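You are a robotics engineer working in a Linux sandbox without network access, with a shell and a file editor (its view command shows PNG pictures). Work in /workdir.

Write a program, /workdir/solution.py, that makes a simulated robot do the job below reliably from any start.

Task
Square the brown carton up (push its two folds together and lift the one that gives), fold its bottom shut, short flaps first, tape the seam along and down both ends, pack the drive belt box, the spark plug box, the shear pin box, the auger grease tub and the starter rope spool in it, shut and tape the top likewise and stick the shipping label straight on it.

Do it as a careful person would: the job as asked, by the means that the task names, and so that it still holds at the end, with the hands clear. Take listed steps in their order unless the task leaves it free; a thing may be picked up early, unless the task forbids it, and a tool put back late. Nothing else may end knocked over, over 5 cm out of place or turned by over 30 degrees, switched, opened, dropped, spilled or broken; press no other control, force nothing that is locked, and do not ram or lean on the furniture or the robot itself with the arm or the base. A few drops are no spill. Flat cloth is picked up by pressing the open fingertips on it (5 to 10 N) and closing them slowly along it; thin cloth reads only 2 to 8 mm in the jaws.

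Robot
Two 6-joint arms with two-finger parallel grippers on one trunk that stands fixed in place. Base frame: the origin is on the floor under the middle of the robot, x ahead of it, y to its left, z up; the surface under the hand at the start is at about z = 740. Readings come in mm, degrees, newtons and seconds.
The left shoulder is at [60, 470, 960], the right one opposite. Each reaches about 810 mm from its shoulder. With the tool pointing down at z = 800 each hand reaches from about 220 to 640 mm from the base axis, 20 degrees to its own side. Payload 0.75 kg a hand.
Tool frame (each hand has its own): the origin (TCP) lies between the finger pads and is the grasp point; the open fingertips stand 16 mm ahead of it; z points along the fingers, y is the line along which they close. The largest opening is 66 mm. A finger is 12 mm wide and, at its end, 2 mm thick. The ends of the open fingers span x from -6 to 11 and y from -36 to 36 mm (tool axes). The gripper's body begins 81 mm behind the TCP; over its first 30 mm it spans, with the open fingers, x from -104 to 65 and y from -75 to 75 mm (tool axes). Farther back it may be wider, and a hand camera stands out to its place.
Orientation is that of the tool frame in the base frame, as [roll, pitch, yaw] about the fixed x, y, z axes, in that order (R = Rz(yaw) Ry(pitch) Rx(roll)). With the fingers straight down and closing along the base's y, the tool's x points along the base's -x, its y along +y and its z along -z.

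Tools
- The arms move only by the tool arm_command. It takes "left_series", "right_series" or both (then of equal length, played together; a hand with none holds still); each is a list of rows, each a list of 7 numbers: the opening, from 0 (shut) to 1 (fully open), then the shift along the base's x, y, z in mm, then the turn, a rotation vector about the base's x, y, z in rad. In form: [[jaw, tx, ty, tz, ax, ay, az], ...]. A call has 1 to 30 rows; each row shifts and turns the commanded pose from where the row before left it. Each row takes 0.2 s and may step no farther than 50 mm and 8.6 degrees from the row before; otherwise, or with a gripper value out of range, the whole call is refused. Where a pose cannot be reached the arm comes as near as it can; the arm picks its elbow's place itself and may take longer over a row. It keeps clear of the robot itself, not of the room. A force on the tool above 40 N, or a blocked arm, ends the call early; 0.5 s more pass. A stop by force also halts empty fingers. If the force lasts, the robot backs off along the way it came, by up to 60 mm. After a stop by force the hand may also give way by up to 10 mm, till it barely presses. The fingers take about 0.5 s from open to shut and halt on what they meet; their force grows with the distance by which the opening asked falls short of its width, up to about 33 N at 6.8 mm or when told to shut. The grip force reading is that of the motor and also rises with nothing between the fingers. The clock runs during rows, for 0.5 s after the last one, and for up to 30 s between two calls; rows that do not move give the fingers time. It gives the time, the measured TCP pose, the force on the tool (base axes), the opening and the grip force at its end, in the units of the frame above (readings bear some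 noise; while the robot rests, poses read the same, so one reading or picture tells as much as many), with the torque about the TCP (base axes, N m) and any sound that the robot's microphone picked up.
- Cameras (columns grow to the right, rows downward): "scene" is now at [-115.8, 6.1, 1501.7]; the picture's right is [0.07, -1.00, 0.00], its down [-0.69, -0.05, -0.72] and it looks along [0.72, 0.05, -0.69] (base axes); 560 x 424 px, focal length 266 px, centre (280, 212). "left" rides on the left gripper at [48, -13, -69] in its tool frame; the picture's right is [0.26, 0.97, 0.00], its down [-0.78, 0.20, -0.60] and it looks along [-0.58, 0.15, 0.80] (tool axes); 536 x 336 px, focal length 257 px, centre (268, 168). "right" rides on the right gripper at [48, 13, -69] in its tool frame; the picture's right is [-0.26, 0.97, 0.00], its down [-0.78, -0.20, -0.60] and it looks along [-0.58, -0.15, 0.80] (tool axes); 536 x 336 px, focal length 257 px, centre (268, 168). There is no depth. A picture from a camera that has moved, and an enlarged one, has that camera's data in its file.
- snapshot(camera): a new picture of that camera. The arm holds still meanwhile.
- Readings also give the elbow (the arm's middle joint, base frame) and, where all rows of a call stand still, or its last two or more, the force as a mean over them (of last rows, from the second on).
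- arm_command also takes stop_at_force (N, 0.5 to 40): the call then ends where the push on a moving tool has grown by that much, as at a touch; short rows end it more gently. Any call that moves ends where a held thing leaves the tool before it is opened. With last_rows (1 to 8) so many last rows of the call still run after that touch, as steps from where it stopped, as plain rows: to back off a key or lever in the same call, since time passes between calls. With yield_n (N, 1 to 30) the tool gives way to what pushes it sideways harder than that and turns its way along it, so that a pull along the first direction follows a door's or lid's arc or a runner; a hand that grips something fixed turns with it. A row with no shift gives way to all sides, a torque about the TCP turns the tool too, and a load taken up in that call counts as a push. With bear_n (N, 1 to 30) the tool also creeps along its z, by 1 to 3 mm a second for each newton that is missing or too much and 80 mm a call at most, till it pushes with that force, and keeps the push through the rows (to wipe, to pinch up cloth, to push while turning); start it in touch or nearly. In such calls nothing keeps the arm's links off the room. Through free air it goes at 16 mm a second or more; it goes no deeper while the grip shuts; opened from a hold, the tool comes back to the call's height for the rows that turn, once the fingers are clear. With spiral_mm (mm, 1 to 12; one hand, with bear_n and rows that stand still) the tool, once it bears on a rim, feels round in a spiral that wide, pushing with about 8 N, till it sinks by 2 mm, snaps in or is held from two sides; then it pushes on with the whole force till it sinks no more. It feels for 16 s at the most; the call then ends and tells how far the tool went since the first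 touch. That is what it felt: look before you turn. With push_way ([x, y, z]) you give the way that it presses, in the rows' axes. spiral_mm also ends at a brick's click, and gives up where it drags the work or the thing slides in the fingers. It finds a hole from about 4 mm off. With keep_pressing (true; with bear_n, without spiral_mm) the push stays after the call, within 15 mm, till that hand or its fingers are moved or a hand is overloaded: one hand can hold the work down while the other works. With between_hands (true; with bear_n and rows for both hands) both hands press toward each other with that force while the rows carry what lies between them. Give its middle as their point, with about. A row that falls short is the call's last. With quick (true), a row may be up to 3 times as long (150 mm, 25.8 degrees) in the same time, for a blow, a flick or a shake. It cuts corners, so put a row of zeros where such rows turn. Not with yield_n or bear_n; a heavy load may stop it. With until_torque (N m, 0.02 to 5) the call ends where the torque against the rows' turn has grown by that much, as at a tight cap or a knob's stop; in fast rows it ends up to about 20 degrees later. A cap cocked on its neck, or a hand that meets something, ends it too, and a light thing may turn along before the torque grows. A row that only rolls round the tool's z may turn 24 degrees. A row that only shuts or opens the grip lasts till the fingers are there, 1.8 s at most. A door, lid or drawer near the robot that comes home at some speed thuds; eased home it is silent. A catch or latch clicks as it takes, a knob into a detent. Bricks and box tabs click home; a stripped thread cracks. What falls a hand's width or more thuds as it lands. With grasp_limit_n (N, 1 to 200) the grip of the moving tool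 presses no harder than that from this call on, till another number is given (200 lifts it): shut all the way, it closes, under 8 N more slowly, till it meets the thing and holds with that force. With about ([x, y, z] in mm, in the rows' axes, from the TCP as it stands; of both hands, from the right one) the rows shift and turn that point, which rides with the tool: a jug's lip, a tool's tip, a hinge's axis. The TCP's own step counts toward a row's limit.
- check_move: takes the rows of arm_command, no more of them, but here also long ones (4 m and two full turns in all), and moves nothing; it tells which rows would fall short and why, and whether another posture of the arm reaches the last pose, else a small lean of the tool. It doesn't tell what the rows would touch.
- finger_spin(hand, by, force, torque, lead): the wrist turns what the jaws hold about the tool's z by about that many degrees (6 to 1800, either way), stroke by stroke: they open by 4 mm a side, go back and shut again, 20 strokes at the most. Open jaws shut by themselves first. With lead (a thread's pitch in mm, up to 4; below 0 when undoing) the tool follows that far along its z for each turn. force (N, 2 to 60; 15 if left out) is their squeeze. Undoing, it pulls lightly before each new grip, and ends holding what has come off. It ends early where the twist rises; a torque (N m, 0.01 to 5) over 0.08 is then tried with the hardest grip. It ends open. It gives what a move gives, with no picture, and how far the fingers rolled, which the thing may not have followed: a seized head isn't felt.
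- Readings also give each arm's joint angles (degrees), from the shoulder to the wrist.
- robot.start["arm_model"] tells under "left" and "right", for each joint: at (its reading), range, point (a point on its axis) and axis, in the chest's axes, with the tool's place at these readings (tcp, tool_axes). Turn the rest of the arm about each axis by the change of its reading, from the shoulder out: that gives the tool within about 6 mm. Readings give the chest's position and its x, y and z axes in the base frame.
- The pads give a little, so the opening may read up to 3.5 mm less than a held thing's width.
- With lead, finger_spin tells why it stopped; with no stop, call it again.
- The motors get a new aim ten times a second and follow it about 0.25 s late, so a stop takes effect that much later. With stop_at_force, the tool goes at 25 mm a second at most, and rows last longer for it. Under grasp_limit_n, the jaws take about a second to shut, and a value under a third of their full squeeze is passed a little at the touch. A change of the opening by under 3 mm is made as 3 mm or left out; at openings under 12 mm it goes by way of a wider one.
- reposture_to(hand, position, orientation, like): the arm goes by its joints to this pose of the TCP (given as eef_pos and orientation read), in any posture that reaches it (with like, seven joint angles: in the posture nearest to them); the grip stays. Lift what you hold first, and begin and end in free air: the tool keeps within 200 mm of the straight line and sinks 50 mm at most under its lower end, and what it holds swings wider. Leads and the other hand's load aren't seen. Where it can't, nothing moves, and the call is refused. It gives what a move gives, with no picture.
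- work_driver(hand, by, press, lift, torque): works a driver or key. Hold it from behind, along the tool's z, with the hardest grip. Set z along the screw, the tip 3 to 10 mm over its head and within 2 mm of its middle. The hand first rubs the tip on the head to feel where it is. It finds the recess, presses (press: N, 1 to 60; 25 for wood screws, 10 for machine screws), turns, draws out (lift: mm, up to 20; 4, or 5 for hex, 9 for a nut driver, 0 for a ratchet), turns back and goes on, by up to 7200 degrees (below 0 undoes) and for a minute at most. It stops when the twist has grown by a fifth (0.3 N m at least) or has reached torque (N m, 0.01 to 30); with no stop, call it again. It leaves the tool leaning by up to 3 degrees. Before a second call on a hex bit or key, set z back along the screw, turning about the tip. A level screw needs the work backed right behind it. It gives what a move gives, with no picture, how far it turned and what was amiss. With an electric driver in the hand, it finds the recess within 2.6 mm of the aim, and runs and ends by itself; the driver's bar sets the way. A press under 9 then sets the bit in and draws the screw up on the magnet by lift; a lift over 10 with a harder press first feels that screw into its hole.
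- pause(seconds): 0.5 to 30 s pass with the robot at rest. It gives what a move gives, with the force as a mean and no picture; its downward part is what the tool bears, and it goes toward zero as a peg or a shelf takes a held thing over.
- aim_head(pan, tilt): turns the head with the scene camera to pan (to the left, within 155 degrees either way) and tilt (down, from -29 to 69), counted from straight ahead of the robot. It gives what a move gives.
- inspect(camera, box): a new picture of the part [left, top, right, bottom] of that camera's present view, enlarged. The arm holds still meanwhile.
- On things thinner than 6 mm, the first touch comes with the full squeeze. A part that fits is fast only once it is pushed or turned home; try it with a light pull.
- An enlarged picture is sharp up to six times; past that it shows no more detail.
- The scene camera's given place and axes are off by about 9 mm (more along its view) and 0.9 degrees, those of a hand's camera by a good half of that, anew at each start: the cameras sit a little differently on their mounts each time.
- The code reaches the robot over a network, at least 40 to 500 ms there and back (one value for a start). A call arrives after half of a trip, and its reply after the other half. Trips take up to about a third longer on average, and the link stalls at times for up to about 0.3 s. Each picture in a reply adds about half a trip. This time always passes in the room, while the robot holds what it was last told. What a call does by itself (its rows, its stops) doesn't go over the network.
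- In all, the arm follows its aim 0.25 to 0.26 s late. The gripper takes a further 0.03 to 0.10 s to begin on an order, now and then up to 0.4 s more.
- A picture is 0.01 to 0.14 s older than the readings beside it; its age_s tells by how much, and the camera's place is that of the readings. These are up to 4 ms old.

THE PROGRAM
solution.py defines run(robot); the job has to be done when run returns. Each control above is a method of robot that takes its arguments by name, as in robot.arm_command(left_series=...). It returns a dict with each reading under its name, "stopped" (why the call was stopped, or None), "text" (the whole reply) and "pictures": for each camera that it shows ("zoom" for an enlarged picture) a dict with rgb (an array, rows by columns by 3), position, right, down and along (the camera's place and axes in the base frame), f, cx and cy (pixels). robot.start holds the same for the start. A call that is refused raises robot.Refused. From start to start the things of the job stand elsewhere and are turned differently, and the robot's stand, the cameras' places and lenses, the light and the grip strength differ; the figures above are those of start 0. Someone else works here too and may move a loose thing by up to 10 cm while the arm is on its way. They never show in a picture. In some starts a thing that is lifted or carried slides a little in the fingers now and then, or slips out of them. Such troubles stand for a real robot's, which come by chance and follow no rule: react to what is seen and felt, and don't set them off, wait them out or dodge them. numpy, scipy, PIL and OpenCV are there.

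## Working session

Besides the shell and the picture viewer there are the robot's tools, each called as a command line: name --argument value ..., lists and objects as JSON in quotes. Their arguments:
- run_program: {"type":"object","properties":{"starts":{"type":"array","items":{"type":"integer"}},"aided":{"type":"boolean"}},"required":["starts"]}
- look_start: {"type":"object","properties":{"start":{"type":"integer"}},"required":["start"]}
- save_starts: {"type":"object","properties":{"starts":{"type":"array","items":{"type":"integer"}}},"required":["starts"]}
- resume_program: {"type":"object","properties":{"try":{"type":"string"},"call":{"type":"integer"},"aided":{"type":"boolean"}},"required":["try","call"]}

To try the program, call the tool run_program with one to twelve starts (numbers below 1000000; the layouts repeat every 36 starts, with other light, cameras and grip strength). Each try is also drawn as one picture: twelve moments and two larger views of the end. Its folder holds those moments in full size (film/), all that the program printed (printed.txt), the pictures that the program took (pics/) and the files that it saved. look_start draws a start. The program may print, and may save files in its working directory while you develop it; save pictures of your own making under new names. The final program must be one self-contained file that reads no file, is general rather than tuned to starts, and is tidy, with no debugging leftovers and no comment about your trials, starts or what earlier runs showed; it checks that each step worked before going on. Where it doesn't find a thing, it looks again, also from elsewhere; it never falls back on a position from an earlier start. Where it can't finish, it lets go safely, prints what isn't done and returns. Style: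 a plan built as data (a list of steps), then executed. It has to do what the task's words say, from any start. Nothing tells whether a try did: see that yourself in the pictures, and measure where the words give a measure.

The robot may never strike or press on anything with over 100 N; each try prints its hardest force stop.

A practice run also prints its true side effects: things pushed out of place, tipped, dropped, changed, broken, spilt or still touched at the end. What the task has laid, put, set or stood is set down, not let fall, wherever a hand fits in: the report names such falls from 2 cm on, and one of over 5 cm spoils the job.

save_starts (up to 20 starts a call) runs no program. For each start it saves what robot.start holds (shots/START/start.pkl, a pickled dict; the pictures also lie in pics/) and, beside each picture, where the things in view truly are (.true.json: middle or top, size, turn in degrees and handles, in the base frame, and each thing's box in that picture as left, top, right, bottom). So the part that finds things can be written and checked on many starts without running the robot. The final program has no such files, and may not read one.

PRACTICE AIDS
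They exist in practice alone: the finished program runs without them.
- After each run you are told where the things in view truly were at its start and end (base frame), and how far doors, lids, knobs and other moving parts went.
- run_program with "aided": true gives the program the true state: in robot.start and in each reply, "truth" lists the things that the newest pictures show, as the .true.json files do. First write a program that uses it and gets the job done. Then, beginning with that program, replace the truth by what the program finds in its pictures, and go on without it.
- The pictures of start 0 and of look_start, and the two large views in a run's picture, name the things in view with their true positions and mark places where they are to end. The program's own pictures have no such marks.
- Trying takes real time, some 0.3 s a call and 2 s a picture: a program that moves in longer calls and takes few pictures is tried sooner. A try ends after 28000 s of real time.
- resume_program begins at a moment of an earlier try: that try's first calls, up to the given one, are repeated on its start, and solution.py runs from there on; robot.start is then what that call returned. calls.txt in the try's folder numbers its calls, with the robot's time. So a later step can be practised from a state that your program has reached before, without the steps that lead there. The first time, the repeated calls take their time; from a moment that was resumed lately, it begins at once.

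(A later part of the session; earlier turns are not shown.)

```bash
cd /workdir && cat s2/e_eyes.py s2/f_find.py s2/h_plan.py s2/z_dev.py
```

```text
# ---------------------------------------------------------------- looking

# Postures, left and right, from which the hand cameras see the bench at many angles.
SURVEY_POSTURES = [((63, 39, 61, -49, 89, -150), (34, -5, 92, 16, 88, 63)),
                   ((55, 33, 48, -28, 78, -123), (22, -7, 111, 10, 53, 129)),
                   ((51, -3, 132, -80, 36, -44), (50, 31, 61, -16, 62, 150)),
                   ((24, 16, 80, 21, 75, 12), (60, 17, 78, 10, 67, 105)),
                   ((32, 21, 72, -2, 76, 96), (46, 51, 37, 40, 88, 22)),
                   ((7, 14, 104, 45, 71, 95), (72, 19, 75, -33, 75, -78)),
                   ((39, 0, 110, -24, 51, 104), (54, 16, 97, -49, 32, -148)),
                   ((39, 39, 35, 25, 90, 129), (29, 10, 90, 26, 82, -30))]
UNSEEN = [STAND, Block(Pose([450, 0, 780]), (600, 1400, 80)), *Leaflet(Pose([590, 0, TABLE])).blocks()]


class Cameras:
    """Takes pictures and gives them with the true places of their cameras."""

    def __init__(self, rig):
        self.rig = rig
        self.scene_error = np.zeros(6)
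        self.scene = None

    def whole(self):
        self.scene = View(self.rig.call('snapshot', camera='scene')['pictures']['scene'])
        self.scene.place = nudged(self.scene.given, self.scene_error)
        return self.scene

    def zoom(self, point, radius):
        """An enlarged picture from the scene camera that shows so many millimetres around a point."""
        size = vec(*self.scene.rgb.shape[1::-1])
        half = np.clip(self.scene.f * radius / ((point - self.scene.place.p) @ self.scene.place.R[:, 2]), 35, 200) * size / size[1]
        middle = np.clip(self.scene.pixels(point), half, size - half)
        box = [int(round(v)) for v in (*(middle - half), *(middle + half))]
        view = View(self.rig.call('inspect', camera='scene', box=box)['pictures']['zoom'])
        view.place = nudged(view.given, self.scene_error)
        return view

    def tiles(self):
        return [self.zoom(vec(x, y, TABLE), 150) for x in (330, 580) for y in (480, 160, -160, -480)]

    def mount(self, hand, view):
        return forward(hand, self.rig.read_joints(hand)).inv() @ view.given

    def from_hand(self, hand):
        view = View(self.rig.call('snapshot', camera=hand)['pictures'][hand])
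        view.place = nudged(self.rig.pose(hand) @ self.mount(hand, view), self.rig.arms[hand].mount)
        return view

    def calibrate(self):
        """Finds the joints' offsets and the cameras' true places, by tying what the hands see to what the head sees."""
        self.rig.call('aim_head', pan=0, tilt=52)
        self.scene_error = np.zeros(6)
        self.whole()
        grain, ties = Grain(self.tiles()), []
        for postures in SURVEY_POSTURES:
            self.rig.travel(dict(zip(HANDS, np.array(postures, float))), UNSEEN)
            for hand in HANDS:
                view = self.from_hand(hand)
                tie = grain.tie(view, 7.2)
                if tie:
                    ties.append((hand, self.rig.read_joints(hand), self.mount(hand, view), *tie))
        self.rig.travel(dict.fromkeys(HANDS, HOME), UNSEEN)
        if min(sum(tie[0] == hand for tie in ties) for hand in HANDS) < 4:
            raise Stuck('a hand camera does not find the bench')
        x = calibrate(ties, grain.place)
        for arm, own in zip(self.rig.arms.values(), x[:24].reshape(2, 12)):
            arm.offset, arm.mount = own[:6], own[6:]
        self.scene_error = x[24:]
        self.whole()


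class Eyes:
    """What is known of the things on the bench, and the looks that renew it."""

    def __init__(self, robot):
        self.rig = Rig(robot)
        self.cameras = Cameras(self.rig)
        self.goods = [Good(*good) for good in GOODS]
        self.carton = self.gun = self.feeder = self.leaflet = None
        self.label = None  # where it sticks, in the frame of the carton's rim


# ---------------------------------------------------------------- the plan

Step = namedtuple('Step', 'title do is_done arguments tries', defaults=((), 3))


def slide(purpose, place, within):
    return Step(f'slide the carton into reach {purpose}', Job.slide_to, Job.is_at, (place, within), 5)


def spread(end):
    return Step(f'spread the long {end} flaps', Job.spread_long_flaps, Job.long_flaps_are_spread)


def shut(end):
    return [Step(f'fold the short {end} flaps down', Job.crease_short_flaps, Job.short_flaps_stay_down),
            Step(f'fold the long {end} flaps', Job.fold_long_flaps, Job.long_flaps_are_folded)]


def tape(end):
    return [slide(f'to start taping its {end}', START_PLACE, 12),
            Step('take the tape gun', Job.take_gun, Job.holds_gun),
            Step(f'tape the {end} from one end', Job.tape, Job.is_taped, ('start',)),
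            slide(f'to finish taping its {end}', FINISH_PLACE, 24),
            Step(f'tape the {end} to the other end', Job.tape, Job.is_taped, ('finish',)),
            Step('put the tape gun back', Job.put_gun_back, Job.has_left_gun)]


PLAN = [Step('look over the bench', Job.survey, Job.knows_the_bench),
        Step('make room for the carton', Job.put_a_good_aside, Job.goods_are_at_hand, tries=14),
        Step('draw the flat carton into reach', Job.drag_flat_carton, Job.lies_to_hand, tries=6),
        Step('square the carton up', Job.square_up, Job.is_squared),
        Step('stand it bottom up', Job.stand_up, Job.stands),
        slide('to fold its bottom', FOLDING_PLACE, 16),
        Step('fold the short bottom flaps in', Job.fold_short_flaps_in, Job.short_flaps_are_in),
        spread('bottom'),
        *shut('bottom'),
        *tape('bottom'),
        Step('turn the carton over', Job.turn_over, Job.is_upright),
        slide('to pack it', PACKING_PLACE, 14),
        spread('top'),
        *(Step(f'pack the {name}', Job.pack, Job.is_packed, (i,), 4) for i, (name, *_) in enumerate(GOODS)),
        *shut('top'),
        *tape('top'),
        Step('slide the carton clear of the feeder', Job.slide_to, Job.feeder_is_clear, (LABELLING_PLACE, 20)),
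        Step('take the label', Job.take_label, Job.holds_label),
        Step('lay the label on the carton', Job.lay_label, Job.label_is_on),
        Step('press the label on', Job.press_label, Job.label_is_pressed)]


def carry_out(job, step):
    """Tries a step until its check holds; tells whether it does."""
    for _ in range(step.tries):
        if step.is_done(job, *step.arguments):
            return True
        try:
            step.do(job, *step.arguments)
        except Stuck as trouble:
            print(f'Trouble as I {step.title}: {trouble}.')
            job.recover()
    return step.is_done(job, *step.arguments)


def run(robot):
    job = Job(robot)
    for i, step in enumerate(PLAN):
        if not carry_out(job, step):
            print('Not done:', '; '.join(step.title for step in PLAN[i:]))
            return
    print('The carton is packed, taped and labelled.')


# ================================================================ development harness
import pickle, time, base64, zlib, traceback
np.set_printoptions(precision=1, suppress=True, linewidth=220)
def log(*a):
    with open('log.txt', 'a') as f: _print(*a, file=f)
def I(v): return ' '.join('%d' % round(x) for x in v)
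def freeze(o):
    if isinstance(o, (list, tuple)): return type(o)(freeze(v) for v in o)
    if isinstance(o, dict): return {k: freeze(v) for k, v in o.items()}
    if hasattr(o, '__dict__') and type(o).__name__ in globals(): return {'__class': type(o).__name__, **freeze(o.__dict__)}
    return o
def thaw(o):
    if isinstance(o, (list, tuple)): return type(o)(thaw(v) for v in o)
    if isinstance(o, dict):
        d = {k: thaw(v) for k, v in o.items() if k != '__class'}
        if '__class' not in o: return d
        x = object.__new__(globals()[o['__class']]); x.__dict__.update(d); return x
    return o
SIDE_NAMES = ('left', 'front', 'right', 'back')
def true_carton(V, old=None):
    """V: name -> truth entry"""
    V = {k[13:]: t for k, t in V.items() if k.startswith('brown carton')}
    t = V['left wall']['now'] if 'left wall' in V else V['right wall']['now'] if 'right wall' in V else 180 - V['back wall']['now'] if 'back wall' in V else None
    if t is None: return None
    C = Carton(Pose(0 * Z), t, [np.nan] * 4, [np.nan] * 4); a, b = [], []
    for s, n in enumerate(SIDE_NAMES):
        k = '' if n == 'front' else n + ' wall'
        if k in V: a.append(C.wall(s) @ (-WALL / 2 * Z)); b.append(V[k]['centre'])
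        for far, e in ((False, 'bottom'), (True, 'top')):
            f = V.get(f'{n} {e} flap')
            if f:
                (C.far_flaps if far else C.flaps)[s] = f['now']; F = C.flap(s, f['now'], far)
                a += [F.p, F @ (38 * Z), F @ (50 * X), F @ (-50 * X)]; b += [f['pivot'], f['centre'], vec(*f['pivot']) + 50 * unit(f['axis']), vec(*f['pivot']) - 50 * unit(f['axis'])]
    if len(a) < 4: return None
    a, b = np.array(a), np.array(b, float)
    R = Rotation.align_vectors(b - b.mean(0), a - a.mean(0))[0].as_matrix(); C.rim = Pose(b.mean(0) - R @ a.mean(0), R)
    if R[2, 2] < -0.8: C = C.from_other_end()
    if C.stands: C = C.facing_left()
    return C
def true_gun(g, s0=None):
    c, h = vec(*g['centre']), vec(*g['handles'][0])
    if s0 is None:
        R = turn(Z, g['yaw']); return Pose(c + R @ vec(141.5, -50.5, 0), R)
    d = unit(c - h); w = unit(np.cross(d, s0)); t = np.cross(w, d)
    R = np.column_stack([d, t, w]) @ turn(Z, -np.degrees(np.arctan2(17.4, 93)))
    return Pose(c + R @ vec(141.5, -50.5, 0), R)
def show_carton(C):
    if C is None: return 'none'
    return f"{I(C.rim.p if C.stands else C.middle)} m{C.rim.yaw:.0f} t{C.shear:.0f} up{C.rim.R[2,2]:.2f} fl {C.flaps.round()} far {C.far_flaps.round()}"
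class DevRig(Rig):
    def __init__(s, robot):
        Rig0.__init__(s, robot); s.n = OPT.get('call0', 0); s.T = {}; s.hist = []; s.shown = None; s.now = {}; s.tag = ''
    def call(s, name, **kw):
        r = Rig0.call(s, name, **kw); s.n += 1
        s.now = {t['name']: t for t in r.get('truth', [])}; s.T.update(s.now)
        s.hist.append((s.n, name, s.tag, {k: v for k, v in r.items() if k not in ('pictures', 'arm_model', 'text')}))
        if r.get('stopped') or 'out of reach' in r['text']: log('   !!', r['text'].split('\n')[0][:250], r.get('stopped'))
        return r
    def drive(s, tracks, push):
        heard = len(s.sounds)
        try: Rig0.drive(s, tracks, push)
        finally:
            o = f"  #{s.n}"
            for h, t in tracks.items():
                m = s.tip(h); o += f" |{h[0]} {I(m)} e {I(m - forward(h, t[-1]) @ (TIP * Z))} F {I(s.reply[h + '_contact_force'])} w{s.width(h):.0f}"
            if 'MOCK' not in globals():
                try: w = show_carton(true_carton(s.now))
                except Exception: w = '?'
                if w != s.shown: o += ' || ' + w
                s.shown = w
            log(o, s.sounds[heard:])
Rig0, Rig = Rig, DevRig
class DevCameras(Cameras):
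    taken = []
    def zoom(s, *a):
        v = Cameras0.zoom(s, *a); s.keep('scene', v); return v
    def whole(s):
        v = Cameras0.whole(s); s.keep('whole', v); return v
    def from_hand(s, h):
        v = Cameras0.from_hand(s, h); s.keep(h, v); return v
    def keep(s, cam, v):
        if 'MOCK' not in globals():
            s.taken.append(dict(cam=cam, n=s.rig.n, f=v.f, middle=v.middle, place=(v.place.p, v.place.R), given=(v.given.p, v.given.R), png=cv2.imencode('.png', v.rgb)[1], truth=s.rig.now))
Cameras0, Cameras = Cameras, DevCameras
def beliefs(job): return freeze({k: v for k, v in job.__dict__.items() if k not in ('rig', 'cameras')})
LOOKS = []
def recorded(method):
    def wrapper(s, *a):
        s.cameras.taken.clear(); t0 = time.process_time()
        args = [('good', s.goods.index(x)) if isinstance(x, Good) else [s.goods.index(g) for g in x] if isinstance(x, list) else ('thing', type(x).__name__) if isinstance(x, (Carton, Gun, Feeder)) else x for x in a]
        rec = dict(kind=method.__name__, args=args, tag=s.rig.tag, before=beliefs(s), arms=freeze(s.rig.arms), reply={k: v for k, v in s.rig.reply.items() if k not in ('pictures', 'arm_model', 'text', 'truth')})
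        try:
            rec['result'] = result = method(s, *a); return result
        finally:
            rec.update(views=list(s.cameras.taken), after=beliefs(s), T=dict(s.rig.T))
            if 'MOCK' not in globals():
                with open('looks.pkl', 'ab') as f: pickle.dump(rec, f)
    wrapper.__name__ = method.__name__
    return wrapper
class TrueJob(Job):
    def read_good(s, good):
        t = s.rig.now.get(good.name)
        if t:
            if t['tilt'] > 10: log('   tilted', t)
            good.pose = level(*t['centre'], t['yaw'])
        return t
    @recorded
    def find_everything(s):
        s.cameras.whole(); s.cameras.tiles(); s.cameras.zoom(vec(700, 30, 850), 260); s.rig.now = T = s.rig.T
        for good in s.goods: s.read_good(good)
        C = true_carton(T); s.carton = Carton.lying(C.middle, C.rim.yaw)
        s.gun = Gun(true_gun(T['red tape gun'])); g = T['shipping label']; s.feeder = Feeder(level(*g['centre'], g['yaw'] + 90))
        if 'leaflet' in T: g = T['leaflet']; s.leaflet = Leaflet(level(*g['centre'][:2], TABLE, g['yaw'] + 90) @ Pose(-96 * X))
        log('   carton', show_carton(s.carton), 'leaflet', s.leaflet and I(s.leaflet.pose.p), 'gun', I(s.gun.pose.p), 'label', I(s.feeder.pose.p), [I([*g.pose.p[:2], g.pose.yaw]) for g in s.goods])
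    @recorded
    def find_goods(s, goods):
        for good in goods:
            if 'MOCK' in globals(): good.packed = s.carton.holds(good.pose.p); continue
            if len(goods) == 1 and good.pose: s.cameras.zoom(good.pose.p, 110)
            else: s.rig.call('snapshot', camera='scene') if good is goods[0] else 0
            was = good.pose
            if not s.read_good(good):
                s.cameras.whole()
                if not s.read_good(good): log('   not seen', good.name)
            good.packed = bool(good.pose and s.carton.holds(good.pose.p))
            if was and length(was.p - good.pose.p) > 3: log('   good', good.name, I(was.p), '->', I(good.pose.p), 'yaw %d' % wrap(good.pose.yaw - was.yaw, 180))
    def read_carton(s):
        C = true_carton(s.rig.now)
        if C is None: log('   carton not seen'); return s.carton
        log('   carton', show_carton(C), '   expected', show_carton(s.carton)[:22])
        for a, b in ((C.flaps, s.carton.flaps), (C.far_flaps, s.carton.far_flaps)): a[np.isnan(a)] = b[np.isnan(a)]
        if C.stands: C.rim = level(*C.rim.p[:2], ON_FLAPS if C.rim.p[2] > 880 else UPRIGHT, C.rim.yaw)
        return C
    @recorded
    def find_carton(s):
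        s.cameras.zoom(s.carton.middle, 180)
        if 'MOCK' not in globals(): s.carton = s.read_carton()
    @recorded
    def has_moved(s, thing, hand):
        if 'MOCK' in globals(): return False
        if thing is s.carton:
            s.cameras.zoom(s.carton.middle, 180); C = true_carton(s.rig.now)
            moved = C is not None and length((C.middle - s.carton.middle)[:2]) > 6
        else:
            s.cameras.from_hand(hand); now = s.rig.now
            s.cameras.zoom(thing.pose @ (-130 * X * (thing is s.gun)), 110 + 60 * (thing is s.gun)); now = {**now, **s.rig.now}
            t = now.get(thing.name if isinstance(thing, Good) else 'red tape gun' if thing is s.gun else 'shipping label')
            moved = t is not None and length((true_gun(t).p if thing is s.gun else vec(*t['centre'])) - thing.pose.p) > 5
        if moved: log('   MOVED', type(thing).__name__)
        return moved
    @recorded
    def find_gun(s):
        s.cameras.zoom(s.gun.pose @ (-140 * X), 170)
        if 'red tape gun' in s.rig.now and 'MOCK' not in globals():
            g = s.rig.now['red tape gun']; s.gun.pose = true_gun(g); log('   gun', g['centre'], g['yaw'], g['tilt'])
    @recorded
    def find_gun_in_hand(s):
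        if 'MOCK' in globals(): return
        s.cameras.from_hand('right'); P = s.rig.pose('right'); s.cameras.zoom(P @ s.gun.grip.inv() @ (-120 * X), 170)
        s.gun.grip = true_gun(s.rig.T['red tape gun'], -P.R[:, 1]).inv() @ P
        s.rig.arms['right'].held = placed(s.gun.grip.inv(), GUN_BALLS)
        log('   grip', s.gun.grip.p, 'droop %.0f' % np.degrees(np.arcsin(s.gun.grip.R[0, 2])))
    @recorded
    def find_tape(s, part):
        s.cameras.zoom(s.carton.rim.p, 130); s.done.add(part)
    @recorded
    def find_feeder(s):
        s.cameras.zoom(s.feeder.pose.p, 110)
        g = s.rig.now.get('shipping label')
        if g: s.feeder = Feeder(level(*g['centre'], g['yaw'] + 90))
    @recorded
    def label_is_in_hand(s):
        s.cameras.from_hand('right'); s.cameras.zoom(s.feeder.pose.p + 40 * Z, 130); log('   label', s.rig.T.get('shipping label')); return True
    @recorded
    def find_label(s):
        s.cameras.zoom(s.carton.rim.p, 130); g = s.rig.now.get('shipping label')
        if 'MOCK' in globals(): s.label = LABEL_PLACES[0][1]; return
        s.label = s.carton.rim.inv() @ level(*g['centre'], g['yaw'] + 90); log('   label', s.label.p, '%.1f' % s.label.yaw, g['tilt'], g['foot_top_z'])
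def run(robot):
    job = TrueJob(robot) if OPT.get('aided', True) else DevJob(robot); first = 0; states = {}; t0 = time.time()
    if 'STATES' in globals():
        S = pickle.loads(zlib.decompress(base64.b64decode(STATES))); t = min(S, key=lambda t: abs(t - robot.start['clock']))
        first, job.rig.n, b, arms, job.cameras.scene_error, job.rig.T, scene = S[t]; job.__dict__.update(thaw(b)); job.rig.arms = thaw(arms); log('resumed', t, robot.start['clock'])
        first = [p.title for p in PLAN].index(first[0], max(0, first[1] - 4)); states = {k: v for k, v in S.items() if k < t}
        job.cameras.scene = thaw(scene); job.cameras.scene.rgb = np.zeros((424, 560, 3), np.uint8)
    try:
        for i, step in list(enumerate(PLAN))[first:]:
            if step.title == OPT.get('until'):
                if 'experiment' in globals(): experiment(job)
                break
            job.rig.tag = step.title; log(f"== {i} {step.title} #{job.rig.n} t{job.rig.reply['clock']:.0f} real {time.time() - t0:.0f}")
            scene = job.cameras.scene and {k: v for k, v in freeze(job.cameras.scene).items() if k != 'rgb'}
            states[job.rig.reply['clock']] = ((step.title, i), job.rig.n, beliefs(job), freeze(job.rig.arms), job.cameras.scene_error, dict(job.rig.T), scene)
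            if not carry_out(job, step): print('NOT DONE', step.title); log('NOT DONE'); break
        else: print('ALL DONE')
    except Exception:
        e = traceback.format_exc(); log(e); print('CRASH in', job.rig.tag, e[-300:])
    finally:
        pickle.dump(states, open('states.pkl', 'wb')); pickle.dump(job.rig.hist, open('hist.pkl', 'wb')); log(f"end #{job.rig.n} t{job.rig.reply['clock']:.0f} real {time.time() - t0:.0f}")
_print = print
def print(*a): _print(*a); log('PRINT', *a)
```

```bash
cd /workdir && sed -n 1,330p s2/g_job.py
```

```text
# ---------------------------------------------------------------- the job

# Places (x, y, heading) where both arms can do their part.
FLAT_PLACE = (370, 45, 90)
FOLDING_PLACE = (348, -25, 136)
PACKING_PLACE = (345, 8, 136)
START_PLACE = (348, 95, 131)  # for the tape's start
FINISH_PLACE = (392, -62, 155)  # for the tape's finish
LABELLING_PLACE = (395, 10, 155)
TURNING_PLACE = (395, 70, 92)  # of the diagonal about which the carton is turned over

END = HALF[0] + ROLLER  # the roller's middle when it bears on an end wall
TOP = ROLLER + BOARD / 2

# The roller's strokes: its middle (x, z) over the seam, how far the handle leans back, and its push (N) ahead and down.
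STROKES = {
    'start': [(-END - 45, 20, 50, 0, 0), (-END - 15, -32, 57, 0, 0), (-END, -32, 57, 11, 0), (-END, 8, 57, 11, 0),
              (-END + 3, 30, 50, 0, 0), (-97, 34, 36, 0, 0), (-100, TOP, 32, 2, 9), (-60, TOP, 22, 2, 9),
              (-20, TOP, 15, 2, 9), (-30, 50, 20, 0, 0), (-70, 90, 35, 0, 0)],
    'finish': [(-50, 70, 0, 0, 0), (-50, TOP + 5, 0, 0, 0), (-45, TOP, 0, 2, 9), (20, TOP, -5, 2, 9), (60, TOP, -20, 2, 9),
               (105, TOP, -34, 2, 9), (108, 36, -36, 0, 0), (END + 18, 30, -48, 0, 0), (END + 14, -2, -58, 0, 0),
               (END, -2, -58, -16, 0), (END, -20, -58, -20, 0), (END, -38, -58, -20, 0), (END + 20, -40, -50, 0, 0),
               (END + 25, 0, -35, 0, 0), (END + 25, 50, -25, 0, 0), (END - 10, 90, -20, 0, 0)]}
LABEL_PLACES = [(0, level(0, -30, 3, 180)), (0, level(0, 30, 3, 180)), (8, level(0, 0, 3, -90))]  # with their costs


def on_flap(carton, side, key, face, sway, edgewise):
    """Shut fingertips on a flap's outer (1) or inner (-1) face; the key is (flap angle, way from its crease, lean)."""
    angle, reach, lean = key
    along, out, _ = carton.wall(side).R.T
    point = carton.flap(side, angle) @ vec(0, face * (6 if edgewise else 3), reach)
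    return tip_pose(point, turn(out, sway) @ axes(leaning(-out, lean), -along if edgewise else out))


def on_corner(carton, corner, depth, gap, lean):
    """Open fingers astride one of the carton's upright edges, each on one wall."""
    out = carton.rim.R @ unit([*corner, 0])
    point = carton.rim @ vec(*(HALF * corner + [corner[1] * SHORT / 2 * cos(carton.shear), 0]), -depth)
    return tip_pose(point + out * (gap - OPENING / 2), axes(leaning(-out, lean), np.cross(Z, out)))


def both_rolls(cost, path):
    return [(cost, path), (cost, [pose.rolled() for pose in path])]


class Job(Eyes):
    """The steps of the job, and the checks that tell whether they are done."""

    def __init__(self, robot):
        super().__init__(robot)
        self.done = set()

    # -------------------------------------------- getting there and back

    def obstacles(self, *without):
        things = [*self.goods, self.carton, self.gun, self.feeder, self.leaflet]
        return [STAND] + [block for thing in things if thing and thing not in without for block in thing.blocks()]

    def park(self, *hands):
        self.rig.travel(dict.fromkeys(sorted(hands or HANDS, key=lambda h: -self.rig.pose(h).p[2]), HOME), self.obstacles())

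    def approach(self, choice, openings=None, watched=None):
        """Brings the hands to the starts of their chosen ways, makes sure that the work is still there, and gives the paths."""
        self.rig.travel({hand: way.postures[0] for hand, way in choice.items()}, self.obstacles(), openings)
        self.rig.settle({hand: way.path[0] for hand, way in choice.items()}, 3)
        if watched and self.has_moved(watched, next(iter(choice))):
            raise Stuck('it has been moved')
        return {hand: way.path for hand, way in choice.items()}

    def approach_to(self, thing, variants, openings, touched=None, enough=12.0):
        """Chooses how the hands will work on a thing, and approaches it."""
        openings = openings if isinstance(openings, dict) else dict.fromkeys(HANDS, openings)
        choice = self.rig.choose(variants, self.obstacles(thing), thing.blocks() if touched is None else touched, openings, enough)
        return self.approach(choice, openings, thing)

    def move_through(self, paths, part, **how):
        self.rig.move({hand: path[part] for hand, path in paths.items()}, **how)

    def stand_back_and_look(self, expected):
        self.carton = expected
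        self.park()
        self.find_carton()

    def recover(self):
        """Draws the hands back from a step that went wrong, and looks at everything anew."""
        for hand, arm in self.rig.arms.items():
            arm.aim = None
            if np.abs(self.rig.joints(hand) - HOME).max() > 5:
                if self.rig.width(hand) < 1.5 or self.rig.reply[hand + '_finger_force'] < 3:
                    arm.held, arm.load = np.zeros((0, 4)), 0.0
                pose = self.rig.pose(hand)
                self.rig.move({hand: [pose.backed(15).shifted(10 * Z), pose.backed(50).shifted(30 * Z)]})
        self.park()
        self.find_carton()

    def survey(self):
        self.rig.travel(dict.fromkeys(HANDS, HOME), UNSEEN)
        self.cameras.calibrate()
        self.find_everything()

    def knows_the_bench(self):
        return all([self.carton, self.gun, self.feeder, *(good.pose for good in self.goods)])

    # -------------------------------------------- the goods

    def pick_ways(self, hand, good, grip):
        """Ways to take a good with a grip; a box that is met a little askew comes into line as the jaws shut."""
        if good.is_round:
            stances = [(0, yaw, 0) for yaw in range(0, 360, 20)]
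        else:
            stances = [(0.4 * abs(skew) + 0.025 * sway ** 2, yaw + skew, sway)
                       for yaw in (0, 180) for skew in (0, -12, 12, -24, 24) for sway in (0, -12, 12, -22, 22)]
        options = []
        for cost, yaw, sway in stances:
            down = level(*good.pose.p, good.pose.yaw + yaw) @ Pose(abs(sway) * 0.27 * Z, turn(X, sway)) @ grip
            options.append((cost, [down.backed(30).shifted(45 * Z), down.backed(35), down, down.shifted(55 * Z)]))
        return self.rig.ways(hand, options, self.obstacles(good), good.blocks(), self.opening_for(good), 10)

    @staticmethod
    def opening_for(good):
        return min(OPENING, good.size[1] + 30)

    @staticmethod
    def grip_on(good, lean):
        return tip_pose(vec(5 * sin(lean), 0, 9 + 6 * abs(sin(lean)) - good.size[2] / 2), axes(leaning(X, lean), Y))

    def plan_transfer(self, hand, good, targets, leans, into=None):
        """The best grip, way to pick and way to put, for taking a good to one of some (cost, pose) targets."""
        best = np.inf, None
        blocks, touched, rise = self.obstacles(good, into), into.blocks() if into else [], 185 if into else 60
        for lean in leans:
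            grip = self.grip_on(good, lean)
            picks = self.pick_ways(hand, good, grip)
            if not picks or picks[0].score + 0.1 * abs(lean) - 10 > best[0]:
                continue
            options = [(cost, [(target @ grip).shifted(rise * Z), target @ grip]) for cost, target in targets]
            puts = self.rig.ways(hand, options, blocks, touched, good.size[1] + 10, 10)
            if puts and picks[0].score + puts[0].score + 0.1 * abs(lean) < best[0]:
                best = picks[0].score + puts[0].score + 0.1 * abs(lean), (grip, picks[0], puts[0])
        return best[1]

    def transfer(self, hand, good, grip, pick, put):
        rig, arm = self.rig, self.rig.arms[hand]
        _, near, down, lifted = self.approach({hand: pick}, {hand: self.opening_for(good)}, good)[hand]
        rig.move({hand: near})
        rig.settle({hand: near})
        rig.move({hand: down}, step=12)
        rig.grip({hand: 0})
        if not good.size[1] - 7 < rig.width(hand) < good.size[1] + 9:
            rig.grip({hand: self.opening_for(good)})
            raise Stuck(f'the jaws have missed the {good.name}')
        good.pose, arm.held = None, np.c_[grip.inv() @ good.outline(), np.full(len(good.outline()), 2)]
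        rig.move({hand: lifted}, step=15)
        above, down = self.approach({hand: put})[hand]
        if rig.width(hand) < good.size[1] - 7:
            raise Stuck(f'the {good.name} has slipped out')
        rig.settle({hand: above}, 1.5)
        rig.move({hand: down.shifted(15 * Z)}, step=15)
        rig.move({hand: down}, step=6, rest=1)
        rig.grip({hand: min(OPENING, good.size[1] + 10)})
        good.pose, arm.held = down @ grip.inv(), np.zeros((0, 4))
        rig.move({hand: above}, step=15)
        self.park(hand)

    def is_at_hand(self, good):
        """Whether a good lies clear of the work on the carton, where the left hand can take it for packing."""
        return ((good.pose @ good.outline())[:, 1].min() > 315
                and all(self.pick_ways('left', good, self.grip_on(good, lean)) for lean in (-21, 0)))

    def goods_are_at_hand(self):
        return all(good.pose and self.is_at_hand(good) for good in self.goods)

    def spots_for(self, good, hand, spots, z):
        """Poses for a good on free spots, lying along the arm's reach, with costs that favour room around it."""
        others, targets = self.obstacles(good, self.carton), []
        for x, y, cost in spots:
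            pose = level(x, y, z + good.size[2] / 2 + 1, azimuth(vec(x, y, 0) - SHOULDER[hand]))
            room = min(block.distance(pose @ good.outline()).min() for block in others)
            if room > 20:
                targets += [(cost + 0.4 * max(0, 50 - room), stance) for stance in (pose, pose.rolled())]
        return sorted(targets, key=lambda target: target[0])[:16]

    def put_a_good_aside(self):
        """Moves one good to the left of the bench; one that is too far off goes first onto the flat carton."""
        self.find_goods(self.goods)
        waiting = [good for good in self.goods if not self.is_at_hand(good)]
        aside = [(x, y, 0.04 * (545 - y) + 0.02 * abs(x - 430)) for x, y in grid(range(290, 600, 15), (360, 385, 430, 455, 480, 520, 545))]
        halfway = [(x, y, 0.03 * abs(y - 40)) for x, y in grid(range(280, 440, 25), range(-50, 100, 25))
                   if self.carton.blocks()[0].distance(vec(x, y, TABLE + 5) + 50 * grid((-1, 1), (-1, 1), [0])).max() < 0]
        moves = [('left', good, aside, TABLE) for good in sorted(waiting, key=lambda good: -good.pose.p[1])]
        moves += [('right', good, halfway, FLAT_TOP) for good in waiting if good.pose.p[0] > 470]
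        for hand, good, spots, z in moves:
            plan = self.plan_transfer(hand, good, self.spots_for(good, hand, spots, z), (0, -20, 20, -35, 35, -50, 50, -62, 62))
            if plan:
                self.transfer(hand, good, *plan)
                return self.find_goods([good])
        raise Stuck('no good can be reached')

    def is_packed(self, index):
        return self.goods[index].packed

    def pack(self, index):
        good, rim = self.goods[index], self.carton.rim
        self.find_goods([good])
        if good.packed:
            return
        x, y = good.slot
        sway = 16 * np.sign(y)
        low = Pose(0 * Z, turn(X, sway)) @ good.outline()
        slot = rim @ Pose([x, y, FLOOR + 2 - low[:, 2].min() - rim.p[2]], turn(X, sway))
        plan = self.plan_transfer('left', good, [(0, slot), (0, slot.rolled())], (0, -8, 8, -15, 15, -21, 21, -27, 27), self.carton)
        if plan is None:
            raise Stuck(f'there is no way to pack the {good.name}')
        self.transfer('left', good, *plan)
        self.find_carton()
        self.find_goods([good])

    # -------------------------------------------- setting the carton up

    def is_at(self, place, within=12):
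        x, y, yaw = place
        return length(self.carton.middle[:2] - [x, y]) < within and abs(wrap(self.carton.rim.yaw - yaw)) < within / 3

    def lies_to_hand(self):
        return self.is_at(FLAT_PLACE, 20)

    def drag_flat_carton(self):
        """Both hands press on the flat carton and draw it to its place, or as far toward it as they can."""
        start, goal = level(*self.carton.middle[:2], FLAT_TOP, self.carton.rim.yaw), level(*FLAT_PLACE[:2], FLAT_TOP, FLAT_PLACE[2])
        others, outline = self.obstacles(self.carton)[1:], grid(np.linspace(-187, 187, 9), np.linspace(-127, 127, 7), [-5])
        variants = []
        for share, lead in itertools.product((1, 0.6, 0.3), (1, 2.5, 0.4)):
            steps = [Pose(start.toward(goal, t ** (1 / lead) * share).p, start.toward(goal, t ** lead * share).R)
                     for t in np.linspace(0, 1, 6)]
            room = [min(block.distance(step @ outline).min() for block in others) for step in steps]
            if min(room) < min(8, room[0] - 2):
                continue
            variant = {hand: [] for hand in HANDS}
            for (hand, side), lean, closing in itertools.product(zip(HANDS, (1, -1)), (15, 30), (X, Y)):
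                spot = steps[3].R.T @ vec(-25, 85 * side, 0)
                path = [tip_pose(step @ spot, axes(leaning(-side * Y, lean), closing)) for step in steps]
                variant[hand] += both_rolls(30 * (1 - share) + 0.1 * lean, [path[0].shifted(40 * Z), *path, path[-1].shifted(40 * Z)])
            variants.append(variant)
        paths = self.approach_to(self.carton, variants, 0)
        down = dict.fromkeys(HANDS, -12 * Z)
        self.move_through(paths, 1, step=10)
        self.rig.press(down)
        self.move_through(paths, slice(2, -1), step=8, push=down)
        self.move_through(paths, -1, step=10)
        end = paths['left'][-2].p + paths['right'][-2].p - paths['left'][1].p - paths['right'][1].p
        turned = azimuth(paths['left'][-2].p - paths['right'][-2].p) - azimuth(paths['left'][1].p - paths['right'][1].p)
        middle = (paths['left'][1].p + paths['right'][1].p) / 2
        self.stand_back_and_look(self.carton.at(self.carton.rim.turned(Z, turned, middle).shifted(end / 2)))

    def is_squared(self):
        return 62 < self.carton.shear < 110

    def square_up(self):
        """The left hand backs one fold; the right pushes the other toward it and lifts it, past square, as card springs back."""
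        rig, u, shear = self.rig, self.carton.rim.R[:, 0], self.carton.shear
        backed_fold = vec(*self.carton.middle[:2], TABLE) + (LONG + SHORT * cos(shear)) / 2 * u

        def backing(point, lean):
            return tip_pose(point, axes(leaning(-u, lean), u))

        def hooking(point, lean):
            R = axes(leaning(u, lean), u)
            return tip_pose(point + OPENING / 2 * R[:, 1], R)

        free_fold = backed_fold - (LONG + SHORT * cos(shear)) * u + SHORT * (sin(shear) - sin(2)) * Z
        beside = {'left': backing(backed_fold + 11 * u, 25), 'right': hooking(free_fold - 16 * u, 13)}
        above = (40 + SHORT * sin(shear)) * Z
        self.approach_to(self.carton, [{h: [(0, [p.shifted(above), p])] for h, p in beside.items()}], {'left': 0, 'right': OPENING})
        rig.move(beside, step=12)
        rig.press(dict.fromkeys(HANDS, -4 * Z), 2)
        rig.move({'right': rig.pose('right').shifted(8 * Z)}, rest=2)
        rig.move({'right': rig.pose('right').shifted(22 * u)}, step=6, push={'left': -3 * Z - 8 * u, 'right': 8 * u})
        back, hook = rig.tip('left'), rig.pose('right') @ vec(0, -OPENING / 2, TIP)

        def slide(angle):
            return -np.interp(angle, [50, 86], [0, 100]) * u

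        def lifted(angle):
            point = hook + SHORT * (u * (cos(shear) - cos(angle)) + Z * (sin(angle) - sin(shear))) + slide(angle)
            return hooking(point, np.interp(angle, [12, 90], [13, 25]))

        for angle, force in ((6, 14), (11, 24), (22, 10), (35, 7), (50, 5), (68, 5), (86, 5)):
            if angle > shear:
                diagonal = unit(u * (LONG + SHORT * cos(angle)) - Z * SHORT * sin(angle))
                backer = backing(back + slide(angle) + np.interp(angle, [35, 86], [0, 10]) * Z, np.interp(angle, [35, 75], [25, 36]))
                rig.move({'left': backer, 'right': lifted(angle)}, step=8, rest=4 * (force > 20),
                         push={'left': -force * (diagonal @ u) * u, 'right': force * diagonal})
        rig.press({'right': 4 * u - 14 * Z}, 2)
        rig.move({'left': [rig.pose('left').shifted(70 * u + 30 * Z), rig.pose('left').shifted(130 * u + 170 * Z)]})
        for angle in (95, 105, 120, 135):
            rig.move({'right': lifted(angle)}, step=8, push={'right': 4 * u * (angle < 110) - 14 * Z})
        rig.wait(1)
        rig.move({'right': [lifted(angle) for angle in (120, 105, 90, 78)]}, step=12, push={'right': NO_FORCE})
        rig.move({'right': rig.pose('right').shifted(-20 * u + 50 * Z)})
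        self.stand_back_and_look(Carton.lying(backed_fold + slide(86) - (LONG + SHORT * cos(85)) / 2 * u, azimuth(u), 85))

    def stands(self):
        return self.carton.stands

    def stand_up(self):
        """The right hand takes the upper bottom flap and tips the carton onto its open top flaps."""
        rig, carton = self.rig, self.carton
        start = Pose(carton.middle, carton.rim.R)
        u, _, out = start.R.T
        crease = carton.flap(3, carton.flaps[3])
        options = []
        for slant, half_turn in itertools.product((35, 25, 45), (180, 0)):
            grip = tip_pose(crease @ (56 * Z), axes(-out * cos(slant) + u * sin(slant), Z))
            bent = grip.turned(u, 10, crease.p).turned(u, 10)
            goal = level(*FOLDING_PLACE[:2], ON_FLAPS - WALL / 2, FOLDING_PLACE[2] + half_turn)
            swing = wrap(goal.yaw - start.yaw)
            stations = [Pose([*(start.p + share * (goal.p - start.p))[:2], TABLE + z], turn(Z, part * swing) @ turn(u, tilt) @ start.R)
                        for tilt, part, z, share in ((20, 0, 125, 0), (45, 0.1, 170, 0), (70, 0.45, 185, 0.4), (90, 1, 170, 1))]
            carried = [station @ start.inv() @ grip for station in (*stations, goal)]
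            options += both_rolls(0.2 * abs(slant - 35), [bent.backed(45).shifted(40 * Z), bent.backed(45), bent, *carried, carried[-1].backed(50)])
        path = self.approach_to(self.carton, [{'right': options}], 56, touched=[])['right']
        rig.move({'right': path[1]})
        rig.settle({'right': path[1]})
        rig.move({'right': path[2]}, step=15)
        rig.grip({'right': 0})
        if not 0.8 < rig.width('right') < 8:
            rig.grip({'right': 56})
            raise Stuck('the jaws have missed the flap')
```

```bash
cd /workdir && sed -n 330,645p s2/g_job.py
```

```text
            raise Stuck('the jaws have missed the flap')
        rig.move({'right': path[3:-2]}, step=20)
        rig.move({'right': path[-2]}, step=10, push={'right': -3 * Z})
        rig.grip({'right': 40})
        rig.move({'right': path[-1]})
        self.stand_back_and_look(carton.at(level(*FOLDING_PLACE[:2], ON_FLAPS, FOLDING_PLACE[2])))

    def slide_to(self, place, _within):
        goal = level(*place[:2], self.carton.rim.p[2], place[2])
        if np.abs(self.carton.flaps[list(SHORT_SIDES)]).max() < 20:
            self.lead_by_flap(goal)
        else:
            self.push_by_corners(goal)

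    def lead_by_flap(self, goal):
        """One hand pinches a standing short flap and leads the carton over the bench."""
        rig, carton = self.rig, self.carton
        variants = []
        for hand, side, share in itertools.product(HANDS, SHORT_SIDES, (1, 0.5)):
            flaps = [carton.at(carton.rim.toward(goal, t)).flap(side, carton.flaps[side]) for t in np.linspace(0, share, 7)]
            options = []
            for lean in (0, -20, 20):
                path = [flap @ tip_pose(45 * Z, axes(leaning(X, lean), Y)) for flap in flaps]
                options += both_rolls(30 * (1 - share) + 0.2 * abs(lean), [path[0].shifted(60 * Z), *path, path[-1].shifted(60 * Z)])
            variants.append({hand: options})
        (hand, path), = self.approach_to(carton, variants, 50).items()
        rig.move({hand: path[1]}, step=15)
        rig.grip({hand: 0})
        rig.move({hand: path[2:-1]}, step=15)
        rig.settle({hand: path[-2]})
        rig.grip({hand: 30})
        rig.move({hand: path[-1]})
        self.stand_back_and_look(carton.at(path[-2] @ path[1].inv() @ carton.rim))

    def push_by_corners(self, goal):
        """Both hands take two opposite corners between their fingers; with the gun in the right, the left pushes one alone."""
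        carton, alone = self.carton, self.holds_gun()
        depth = 65 if carton.rim.p[2] > UPRIGHT + 30 else 45
        shift, spin = goal.p - carton.rim.p, np.radians(wrap(goal.yaw - carton.rim.yaw))
        variants = []
        for share, corner in itertools.product((1, 0.6), grid((-1, 1), (-1, 1))):
            steps = [carton.at(carton.rim.toward(goal, t)) for t in np.linspace(0, share, 5)]
            lever = steps[2].rim.R @ vec(*(HALF * corner), 0)
            wobble = alone * abs(np.cross(lever, shift)[2] - 105 ** 2 * spin) / (length(shift) + 1)
            if lever @ (shift if alone else -Y) > 0 or wobble > 70:
                continue
            variants.append({hand: [option for lean in (45, 33, 22, 58) for option in both_rolls(
                25 * (1 - share) + 0.1 * abs(lean - 45) + 0.3 * wobble,
                [on_corner(carton, own, depth - 50, 55, lean), on_corner(carton, own, depth, 25, lean),
                 *(on_corner(step, own, depth, 0, lean) for step in steps),
                 on_corner(steps[-1], own, depth, 25, lean), on_corner(steps[-1], own, depth - 50, 55, lean)])]
                for hand, own in zip(HANDS, [corner] if alone else [corner, -corner])})
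        paths = self.approach_to(carton, variants, OPENING, touched=[])
        self.move_through(paths, 1, step=20)
        self.rig.settle({hand: path[1] for hand, path in paths.items()})
        self.move_through(paths, slice(2, -2), step=10)
        self.move_through(paths, slice(-2, None), step=20)
        self.stand_back_and_look(carton.at(paths['left'][-3] @ paths['left'][2].inv() @ carton.rim))

    def is_upright(self):
        return self.carton.stands and self.carton.rim.p[2] < UPRIGHT + 15

    def turn_over(self):
        """Both hands clamp two opposite corners and roll the carton about the diagonal between them."""
        rig, carton, depth = self.rig, self.carton, 82
        start = carton.rim @ level(0, 0, -depth, -azimuth(HALF))
        end = level(*TURNING_PLACE[:2], UPRIGHT - WALL + depth + 1, TURNING_PLACE[2])
        top = Pose([*end.p[:2], TABLE + 200], end.R)
        keys = [(start.shifted(70 * Z), 0, 40, 60), (start, 0, 40, 25), (start, 0, 40, 0), (start.shifted(40 * Z), 0, 40, 0), (top, 0, 30, 0)]
        keys += [(top, roll, 0, 0) for roll in range(0, 181, 30)]
        keys += [(end.shifted(40 * Z), 180, -28, 0), (end, 180, -28, 0), (end.shifted(15 * Z), 180, -28, 40), (end.shifted(120 * Z), 180, -28, 70)]
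        signs = {'left': 1, 'right': -1}

        def clamp(hand, way, frame, roll, tilt, gap):
            out, tilt = signs[hand] * X, min(tilt, 22) if hand == 'left' else tilt
            grip = tip_pose(signs[hand] * vec(length(HALF) - 31 + gap, 11.7, 0), axes(leaning(-out, 90 - tilt), np.cross(out, Z)))
            return frame @ Pose(0 * Z, turn(X, way * roll)) @ grip

        variants = [{hand: [(0, [clamp(hand, way, *key) for key in keys])] for hand in HANDS} for way in (1, -1)]
        paths = self.approach_to(self.carton, variants, OPENING, touched=[])
        self.move_through(paths, 1, step=20)
        rig.settle({hand: path[1] for hand, path in paths.items()})
        self.move_through(paths, 2, step=8)

        def carry(i, deeper, **how):
            inward = {hand: -signs[hand] * keys[i][0].R[:, 0] for hand in HANDS}
            rig.move({h: paths[h][i].shifted(deeper * inward[h]) for h in HANDS}, push={h: 12 * inward[h] for h in HANDS}, **how)
            return np.mean([(rig.pose(h).p - paths[h][i].p) @ inward[h] for h in HANDS])

        deeper = 0
        for _ in range(3):
            before, deeper = deeper, carry(2, deeper, rest=3)
            if deeper - before < 1.5:
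                break
        if deeper > 16:
            raise Stuck('the hands find no hold on the corners')
        for i in range(3, len(keys) - 2):
            carry(i, deeper, step=14)
        self.move_through(paths, -2, step=8)
        self.move_through(paths, -1)
        turned = carton.at(end @ Pose(0 * Z, turn(X, 180)) @ start.inv() @ carton.rim).from_other_end()
        self.done -= {'start', 'finish'}
        self.stand_back_and_look(turned.at(level(*turned.rim.p[:2], UPRIGHT, turned.rim.yaw)).facing_left())

    # -------------------------------------------- the flaps

    def reach_for_flaps(self, sides, keys, face, edgewise):
        """Brings each hand to one of two opposite flaps, and gives their paths through the keys that lie ahead of them."""
        carton = self.carton
        carton.shear = 90
        first = face * min(face * carton.flaps[list(sides)])
        keys = [(first - face * 18, 108, keys[0][2]), (first - face * 18, 60, keys[0][2]),
                *itertools.dropwhile(lambda key: face * key[0] < face * first, keys)]
        variant = {hand: [option for sway in (0, -5, 5, -10, 10, -20, 20) for option in both_rolls(
            0.2 * abs(sway), [on_flap(carton, side, key, face, sway, edgewise) for key in keys])[:2 - edgewise]]
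            for hand, side in zip(HANDS, sides)}
        return self.approach_to(carton, [variant], 0, carton.panels(without=sides)), [face * key[0] for key in keys]

    def bend_flaps(self, sides, keys, face, edgewise, hold, rest):
        """Leads two flaps through some keys and holds them at the farthest for some seconds, so that their creases set."""
        paths, angles = self.reach_for_flaps(sides, keys, face, edgewise)
        farthest = np.argmax(angles) + 1
        self.move_through(paths, slice(1, farthest), step=12)
        self.rig.wait(hold)
        self.move_through(paths, slice(farthest, None), step=15)
        self.carton.flaps[list(sides)] = rest
        self.stand_back_and_look(self.carton)

    def long_flaps_are_spread(self):
        return self.carton.flaps[list(LONG_SIDES)].max() < -9

    def spread_long_flaps(self):
        """Makes room between them for the gripper."""
        keys = [(-10, 55, 25), (-25, 52, 25), (-45, 50, 25), (-20, 60, 25), (-10, 110, 25)]
        self.bend_flaps((3, 1), keys, -1, True, 3, -17)

    def short_flaps_are_in(self):
        return self.carton.flaps[list(SHORT_SIDES)].min() > 33

    def fold_short_flaps_in(self):
        """Between the long flaps, still standing, they wedge the walls square."""
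        keys = [(0, 60, 15), (30, 58, 15), (60, 58, 15), (90, 52, 15), (100, 47, 15), (60, 55, 22), (15, 105, 22)]
        self.bend_flaps(SHORT_SIDES, keys, 1, False, 1, 50)

    def short_flaps_stay_down(self):
        return self.carton.flaps[list(SHORT_SIDES)].min() > 80

    def crease_short_flaps(self):
        """Bends them well past level, so that they stay down and the long flaps can pass over their edges."""
        keys = [(0, 60, 15), (35, 58, 15), (70, 55, 15), (100, 55, 15), (120, 55, 8), (135, 55, 3), (149, 55, 0),
                (130, 50, 5), (90, 45, 15), (20, 100, 15)]
        self.bend_flaps(SHORT_SIDES, keys, 1, True, 9, 87)

    def long_flaps_are_folded(self):
        return self.carton.flaps[list(LONG_SIDES)].min() > 41

    def fold_long_flaps(self):
        keys = [(0, 55, 45), (15, 55, 45), (30, 55, 45), (45, 52, 45), (60, 50, 45), (75, 48, 42), (94, 48, 42), (40, 60, 45), (10, 110, 45)]
        self.bend_flaps((3, 1), keys, 1, False, 5, 53)

    # -------------------------------------------- the tape

    def holds_gun(self):
        return self.gun.grip is not None

    def has_left_gun(self):
        return self.gun.grip is None

    @staticmethod
    def drooping(grip, angles):
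        """The tool's way while the gun's head rests on the bench and its handle swings in the jaws."""
        return [grip.shifted(190 * (grip.R[:, 0] * (1 - cos(angle)) + Z * sin(angle))) for angle in angles]

    def take_gun(self):
        rig, arm = self.rig, self.rig.arms['right']
        self.find_gun()
        options = []
        for skew in (0, -4, 4, -8, 8, -12, 12, -16, 16):
            grip = (self.gun.pose @ tip_pose(vec(-196.5, 33.5, -16), axes(-Z, -Y))).turned(Z, skew)
            options.append((0.5 * abs(skew), [grip.shifted(80 * Z), grip, *self.drooping(grip, (10, 20, 30, 40, 50))]))
        path = self.approach_to(self.gun, [{'right': options}], 50, enough=6)['right']
        rig.move({'right': path[1]}, step=15)
        rig.settle({'right': path[1]}, 1.5)
        rig.grip({'right': 0})
        if not 14 < rig.width('right') < 28:
            rig.grip({'right': 50})
            raise Stuck('the jaws have missed the handle')
        self.gun.taken_from, self.gun.grip = path[1], GUN_GRIP
        arm.load, arm.held = 4.5, placed(GUN_GRIP.inv(), GUN_BALLS)
        rig.move({'right': [*path[2:], path[-1].shifted(90 * Z)]}, step=20)
        self.park('right')
        self.find_gun_in_hand()

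    def put_gun_back(self):
        rig, arm, grip = self.rig, self.rig.arms['right'], self.gun.taken_from
        arc = self.drooping(grip, (55, 40, 30, 20, 10, 0))
        rig.travel({'right': inverse('right', arc[0].shifted(80 * Z), 1)}, self.obstacles())
        rig.move({'right': arc[:4]}, step=15)
        arm.load = 2.0
        rig.move({'right': arc[4:]}, step=10)
        self.gun.grip, arm.load, arm.held = None, 0.0, np.zeros((0, 4))
        rig.grip({'right': 50})
        rig.move({'right': grip.shifted(110 * Z)})
        self.park('right')
        self.find_gun()

    def rolling(self, x, z, lean):
        """The tool's pose for the roller's middle at (x, z) over the seam; the handle leans back by so much."""
        gun = Pose([x, 0, z], np.column_stack([-Z, -X, Y]) @ turn(Z, -lean))
        return self.carton.rim @ gun @ self.gun.grip

    def is_taped(self, part):
        return part in self.done

    def tape(self, part):
        """The left hand holds the carton down while the right rolls on the tape's start or its finish."""
        rig, carton, stroke = self.rig, self.carton, STROKES[part]
        rim, along = carton.rim, carton.rim.R[:, 0]
        if part == 'start':
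            holds = [(0.2 * abs(lean - 30), [rim @ tip_pose(vec(45, 0, z), axes(leaning(-X, lean), Y)) for z in (85, 3)])
                     for lean in (30, 20, 40)]
        else:
            holds = [(0.1 * abs(lean - 50), [(rim @ tip_pose(vec(-30, -55, z), axes(leaning(heading(way), lean), heading(way + 90)))).backed(back)
                                             for z, back in ((45, 50), (20, 0), (4, 0))])
                     for lean in (50, 38, 62) for way in (145, 125, 105, 90)]
        rolls = [(0.5 * abs(more), [self.rolling(x, z, lean + more) for x, z, lean, *_ in stroke]) for more in (0, -4, 4, -8, 8)]
        openings = {'left': OPENING if part == 'start' else 0, 'right': 0}
        choice = rig.choose([{'left': [option for hold in holds for option in both_rolls(*hold)], 'right': rolls}],
                            self.obstacles(carton), carton.panels(without=range(4)), openings, 10)
        hold = self.approach({'left': choice['left']}, openings, carton)['left']
        rig.move({'left': hold[1:]}, step=10)
        rig.press({'left': -20 * Z})
        carton.flaps[:] = 90
        poses = self.approach({'right': choice['right']})['right']
        for pose, (*_, ahead, down) in zip(poses[1:], stroke[1:]):
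            if ahead or down:
                rig.move({'right': pose}, step=5, push={'right': ahead * along - down * Z}, rest=1)
            else:
                rig.move({'right': pose}, step=12)
        self.park('right')
        rig.move({'left': hold[-2::-1]}, step=15)
        self.stand_back_and_look(carton)
        self.find_tape(part)

    # -------------------------------------------- the label

    def feeder_is_clear(self, *place):
        return length((self.feeder.pose @ (-140 * X) - self.carton.middle)[:2]) > 235 or self.is_at(*place)

    def holds_label(self):
        return 'label taken' in self.done

    def take_label(self):
        """Pinches the end that stands out from the feeder, and peels the label off."""
        rig = self.rig
        self.find_feeder()
        options = [option for tilt in (20, 27, 14, 34) for skew in (0, -12, 12, -24, 24) for option in both_rolls(
            0.3 * abs(tilt - 20) + 0.3 * abs(skew),
            [self.feeder.pose @ level(-42, 0, 0, skew) @ tip_pose(vec(x, 0, z), axes(leaning(X, 90 - tilt), Z))
             for x, z in ((-43, 50), (-38, 3), (0, 0), (-3, 15), (-18, 110))])]
        path = self.approach_to(self.feeder, [{'right': options}], 24)['right']
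        rig.move({'right': path[1]}, step=15)
        rig.settle({'right': path[1]})
        rig.move({'right': path[2]}, step=8)
        rig.grip({'right': 0})
        rig.move({'right': path[3]}, step=5)
        rig.move({'right': path[4]}, step=10)
        self.label_grip = self.feeder.pose.inv() @ path[2]
        rig.arms['right'].held = placed(self.label_grip.inv(), grid([40], (-35, 0, 35), (-55, 0), [8]))
        if self.label_is_in_hand():
            self.done.add('label taken')

    def label_is_on(self):
        return self.label is not None

    def lay_label(self):
        """Sets the label's hanging end on the top, and lets the rest down after it."""
        rig, arm = self.rig, self.rig.arms['right']

        def hinged(angle, back=0, up=0):
            return self.label_grip.shifted(vec(99 * (1 - cos(angle)) - back, 0, 99 * sin(angle) + up))

        stroke = [hinged(36, up=40), *map(hinged, (36, 25, 14, 4)), hinged(4, up=5), hinged(4, 30, 5), hinged(4, 60, 50)]
        options = [(cost, [self.carton.rim @ place @ pose for pose in stroke]) for cost, place in LABEL_PLACES]
        path = self.approach_to(self.carton, [{'right': options}], 0)['right']
        rig.move({'right': path[1:5]}, step=6)
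        arm.held = np.zeros((0, 4))
        rig.move({'right': path[5]}, jaws={'right': 12}, rest=4)
        rig.move({'right': path[6]}, step=5)
        rig.move({'right': path[7]}, step=10)
        self.stand_back_and_look(self.carton)
        self.find_label()

    def label_is_pressed(self):
        return 'label pressed' in self.done

    def press_label(self):
        """Dabs the label down all over, from its middle outward."""
        label, dabs = self.carton.rim @ self.label, (0, 22, 44, -22, -44)
        variants = [{hand: [option for lean in (0, -15, 15, -30, 30) for option in both_rolls(0.2 * abs(lean), [
            label @ tip_pose(vec(x, 0, z), axes(leaning(X, lean), Y)) for x, z in ((0, 50), *((x, 0) for x in dabs), (dabs[-1], 50))])]}
            for hand in HANDS]
        (hand, path), = self.approach_to(self.carton, variants, 44).items()
        for pose in path[1:-1]:
            self.rig.move({hand: pose.shifted(8 * Z)}, step=15)
            self.rig.move({hand: pose}, step=4, push={hand: -9 * Z}, rest=3)
            self.rig.move({hand: pose.shifted(8 * Z)}, step=4)
        self.rig.move({hand: path[-1]})
        self.done.add('label pressed')
        self.stand_back_and_look(self.carton)
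        self.find_label()
```

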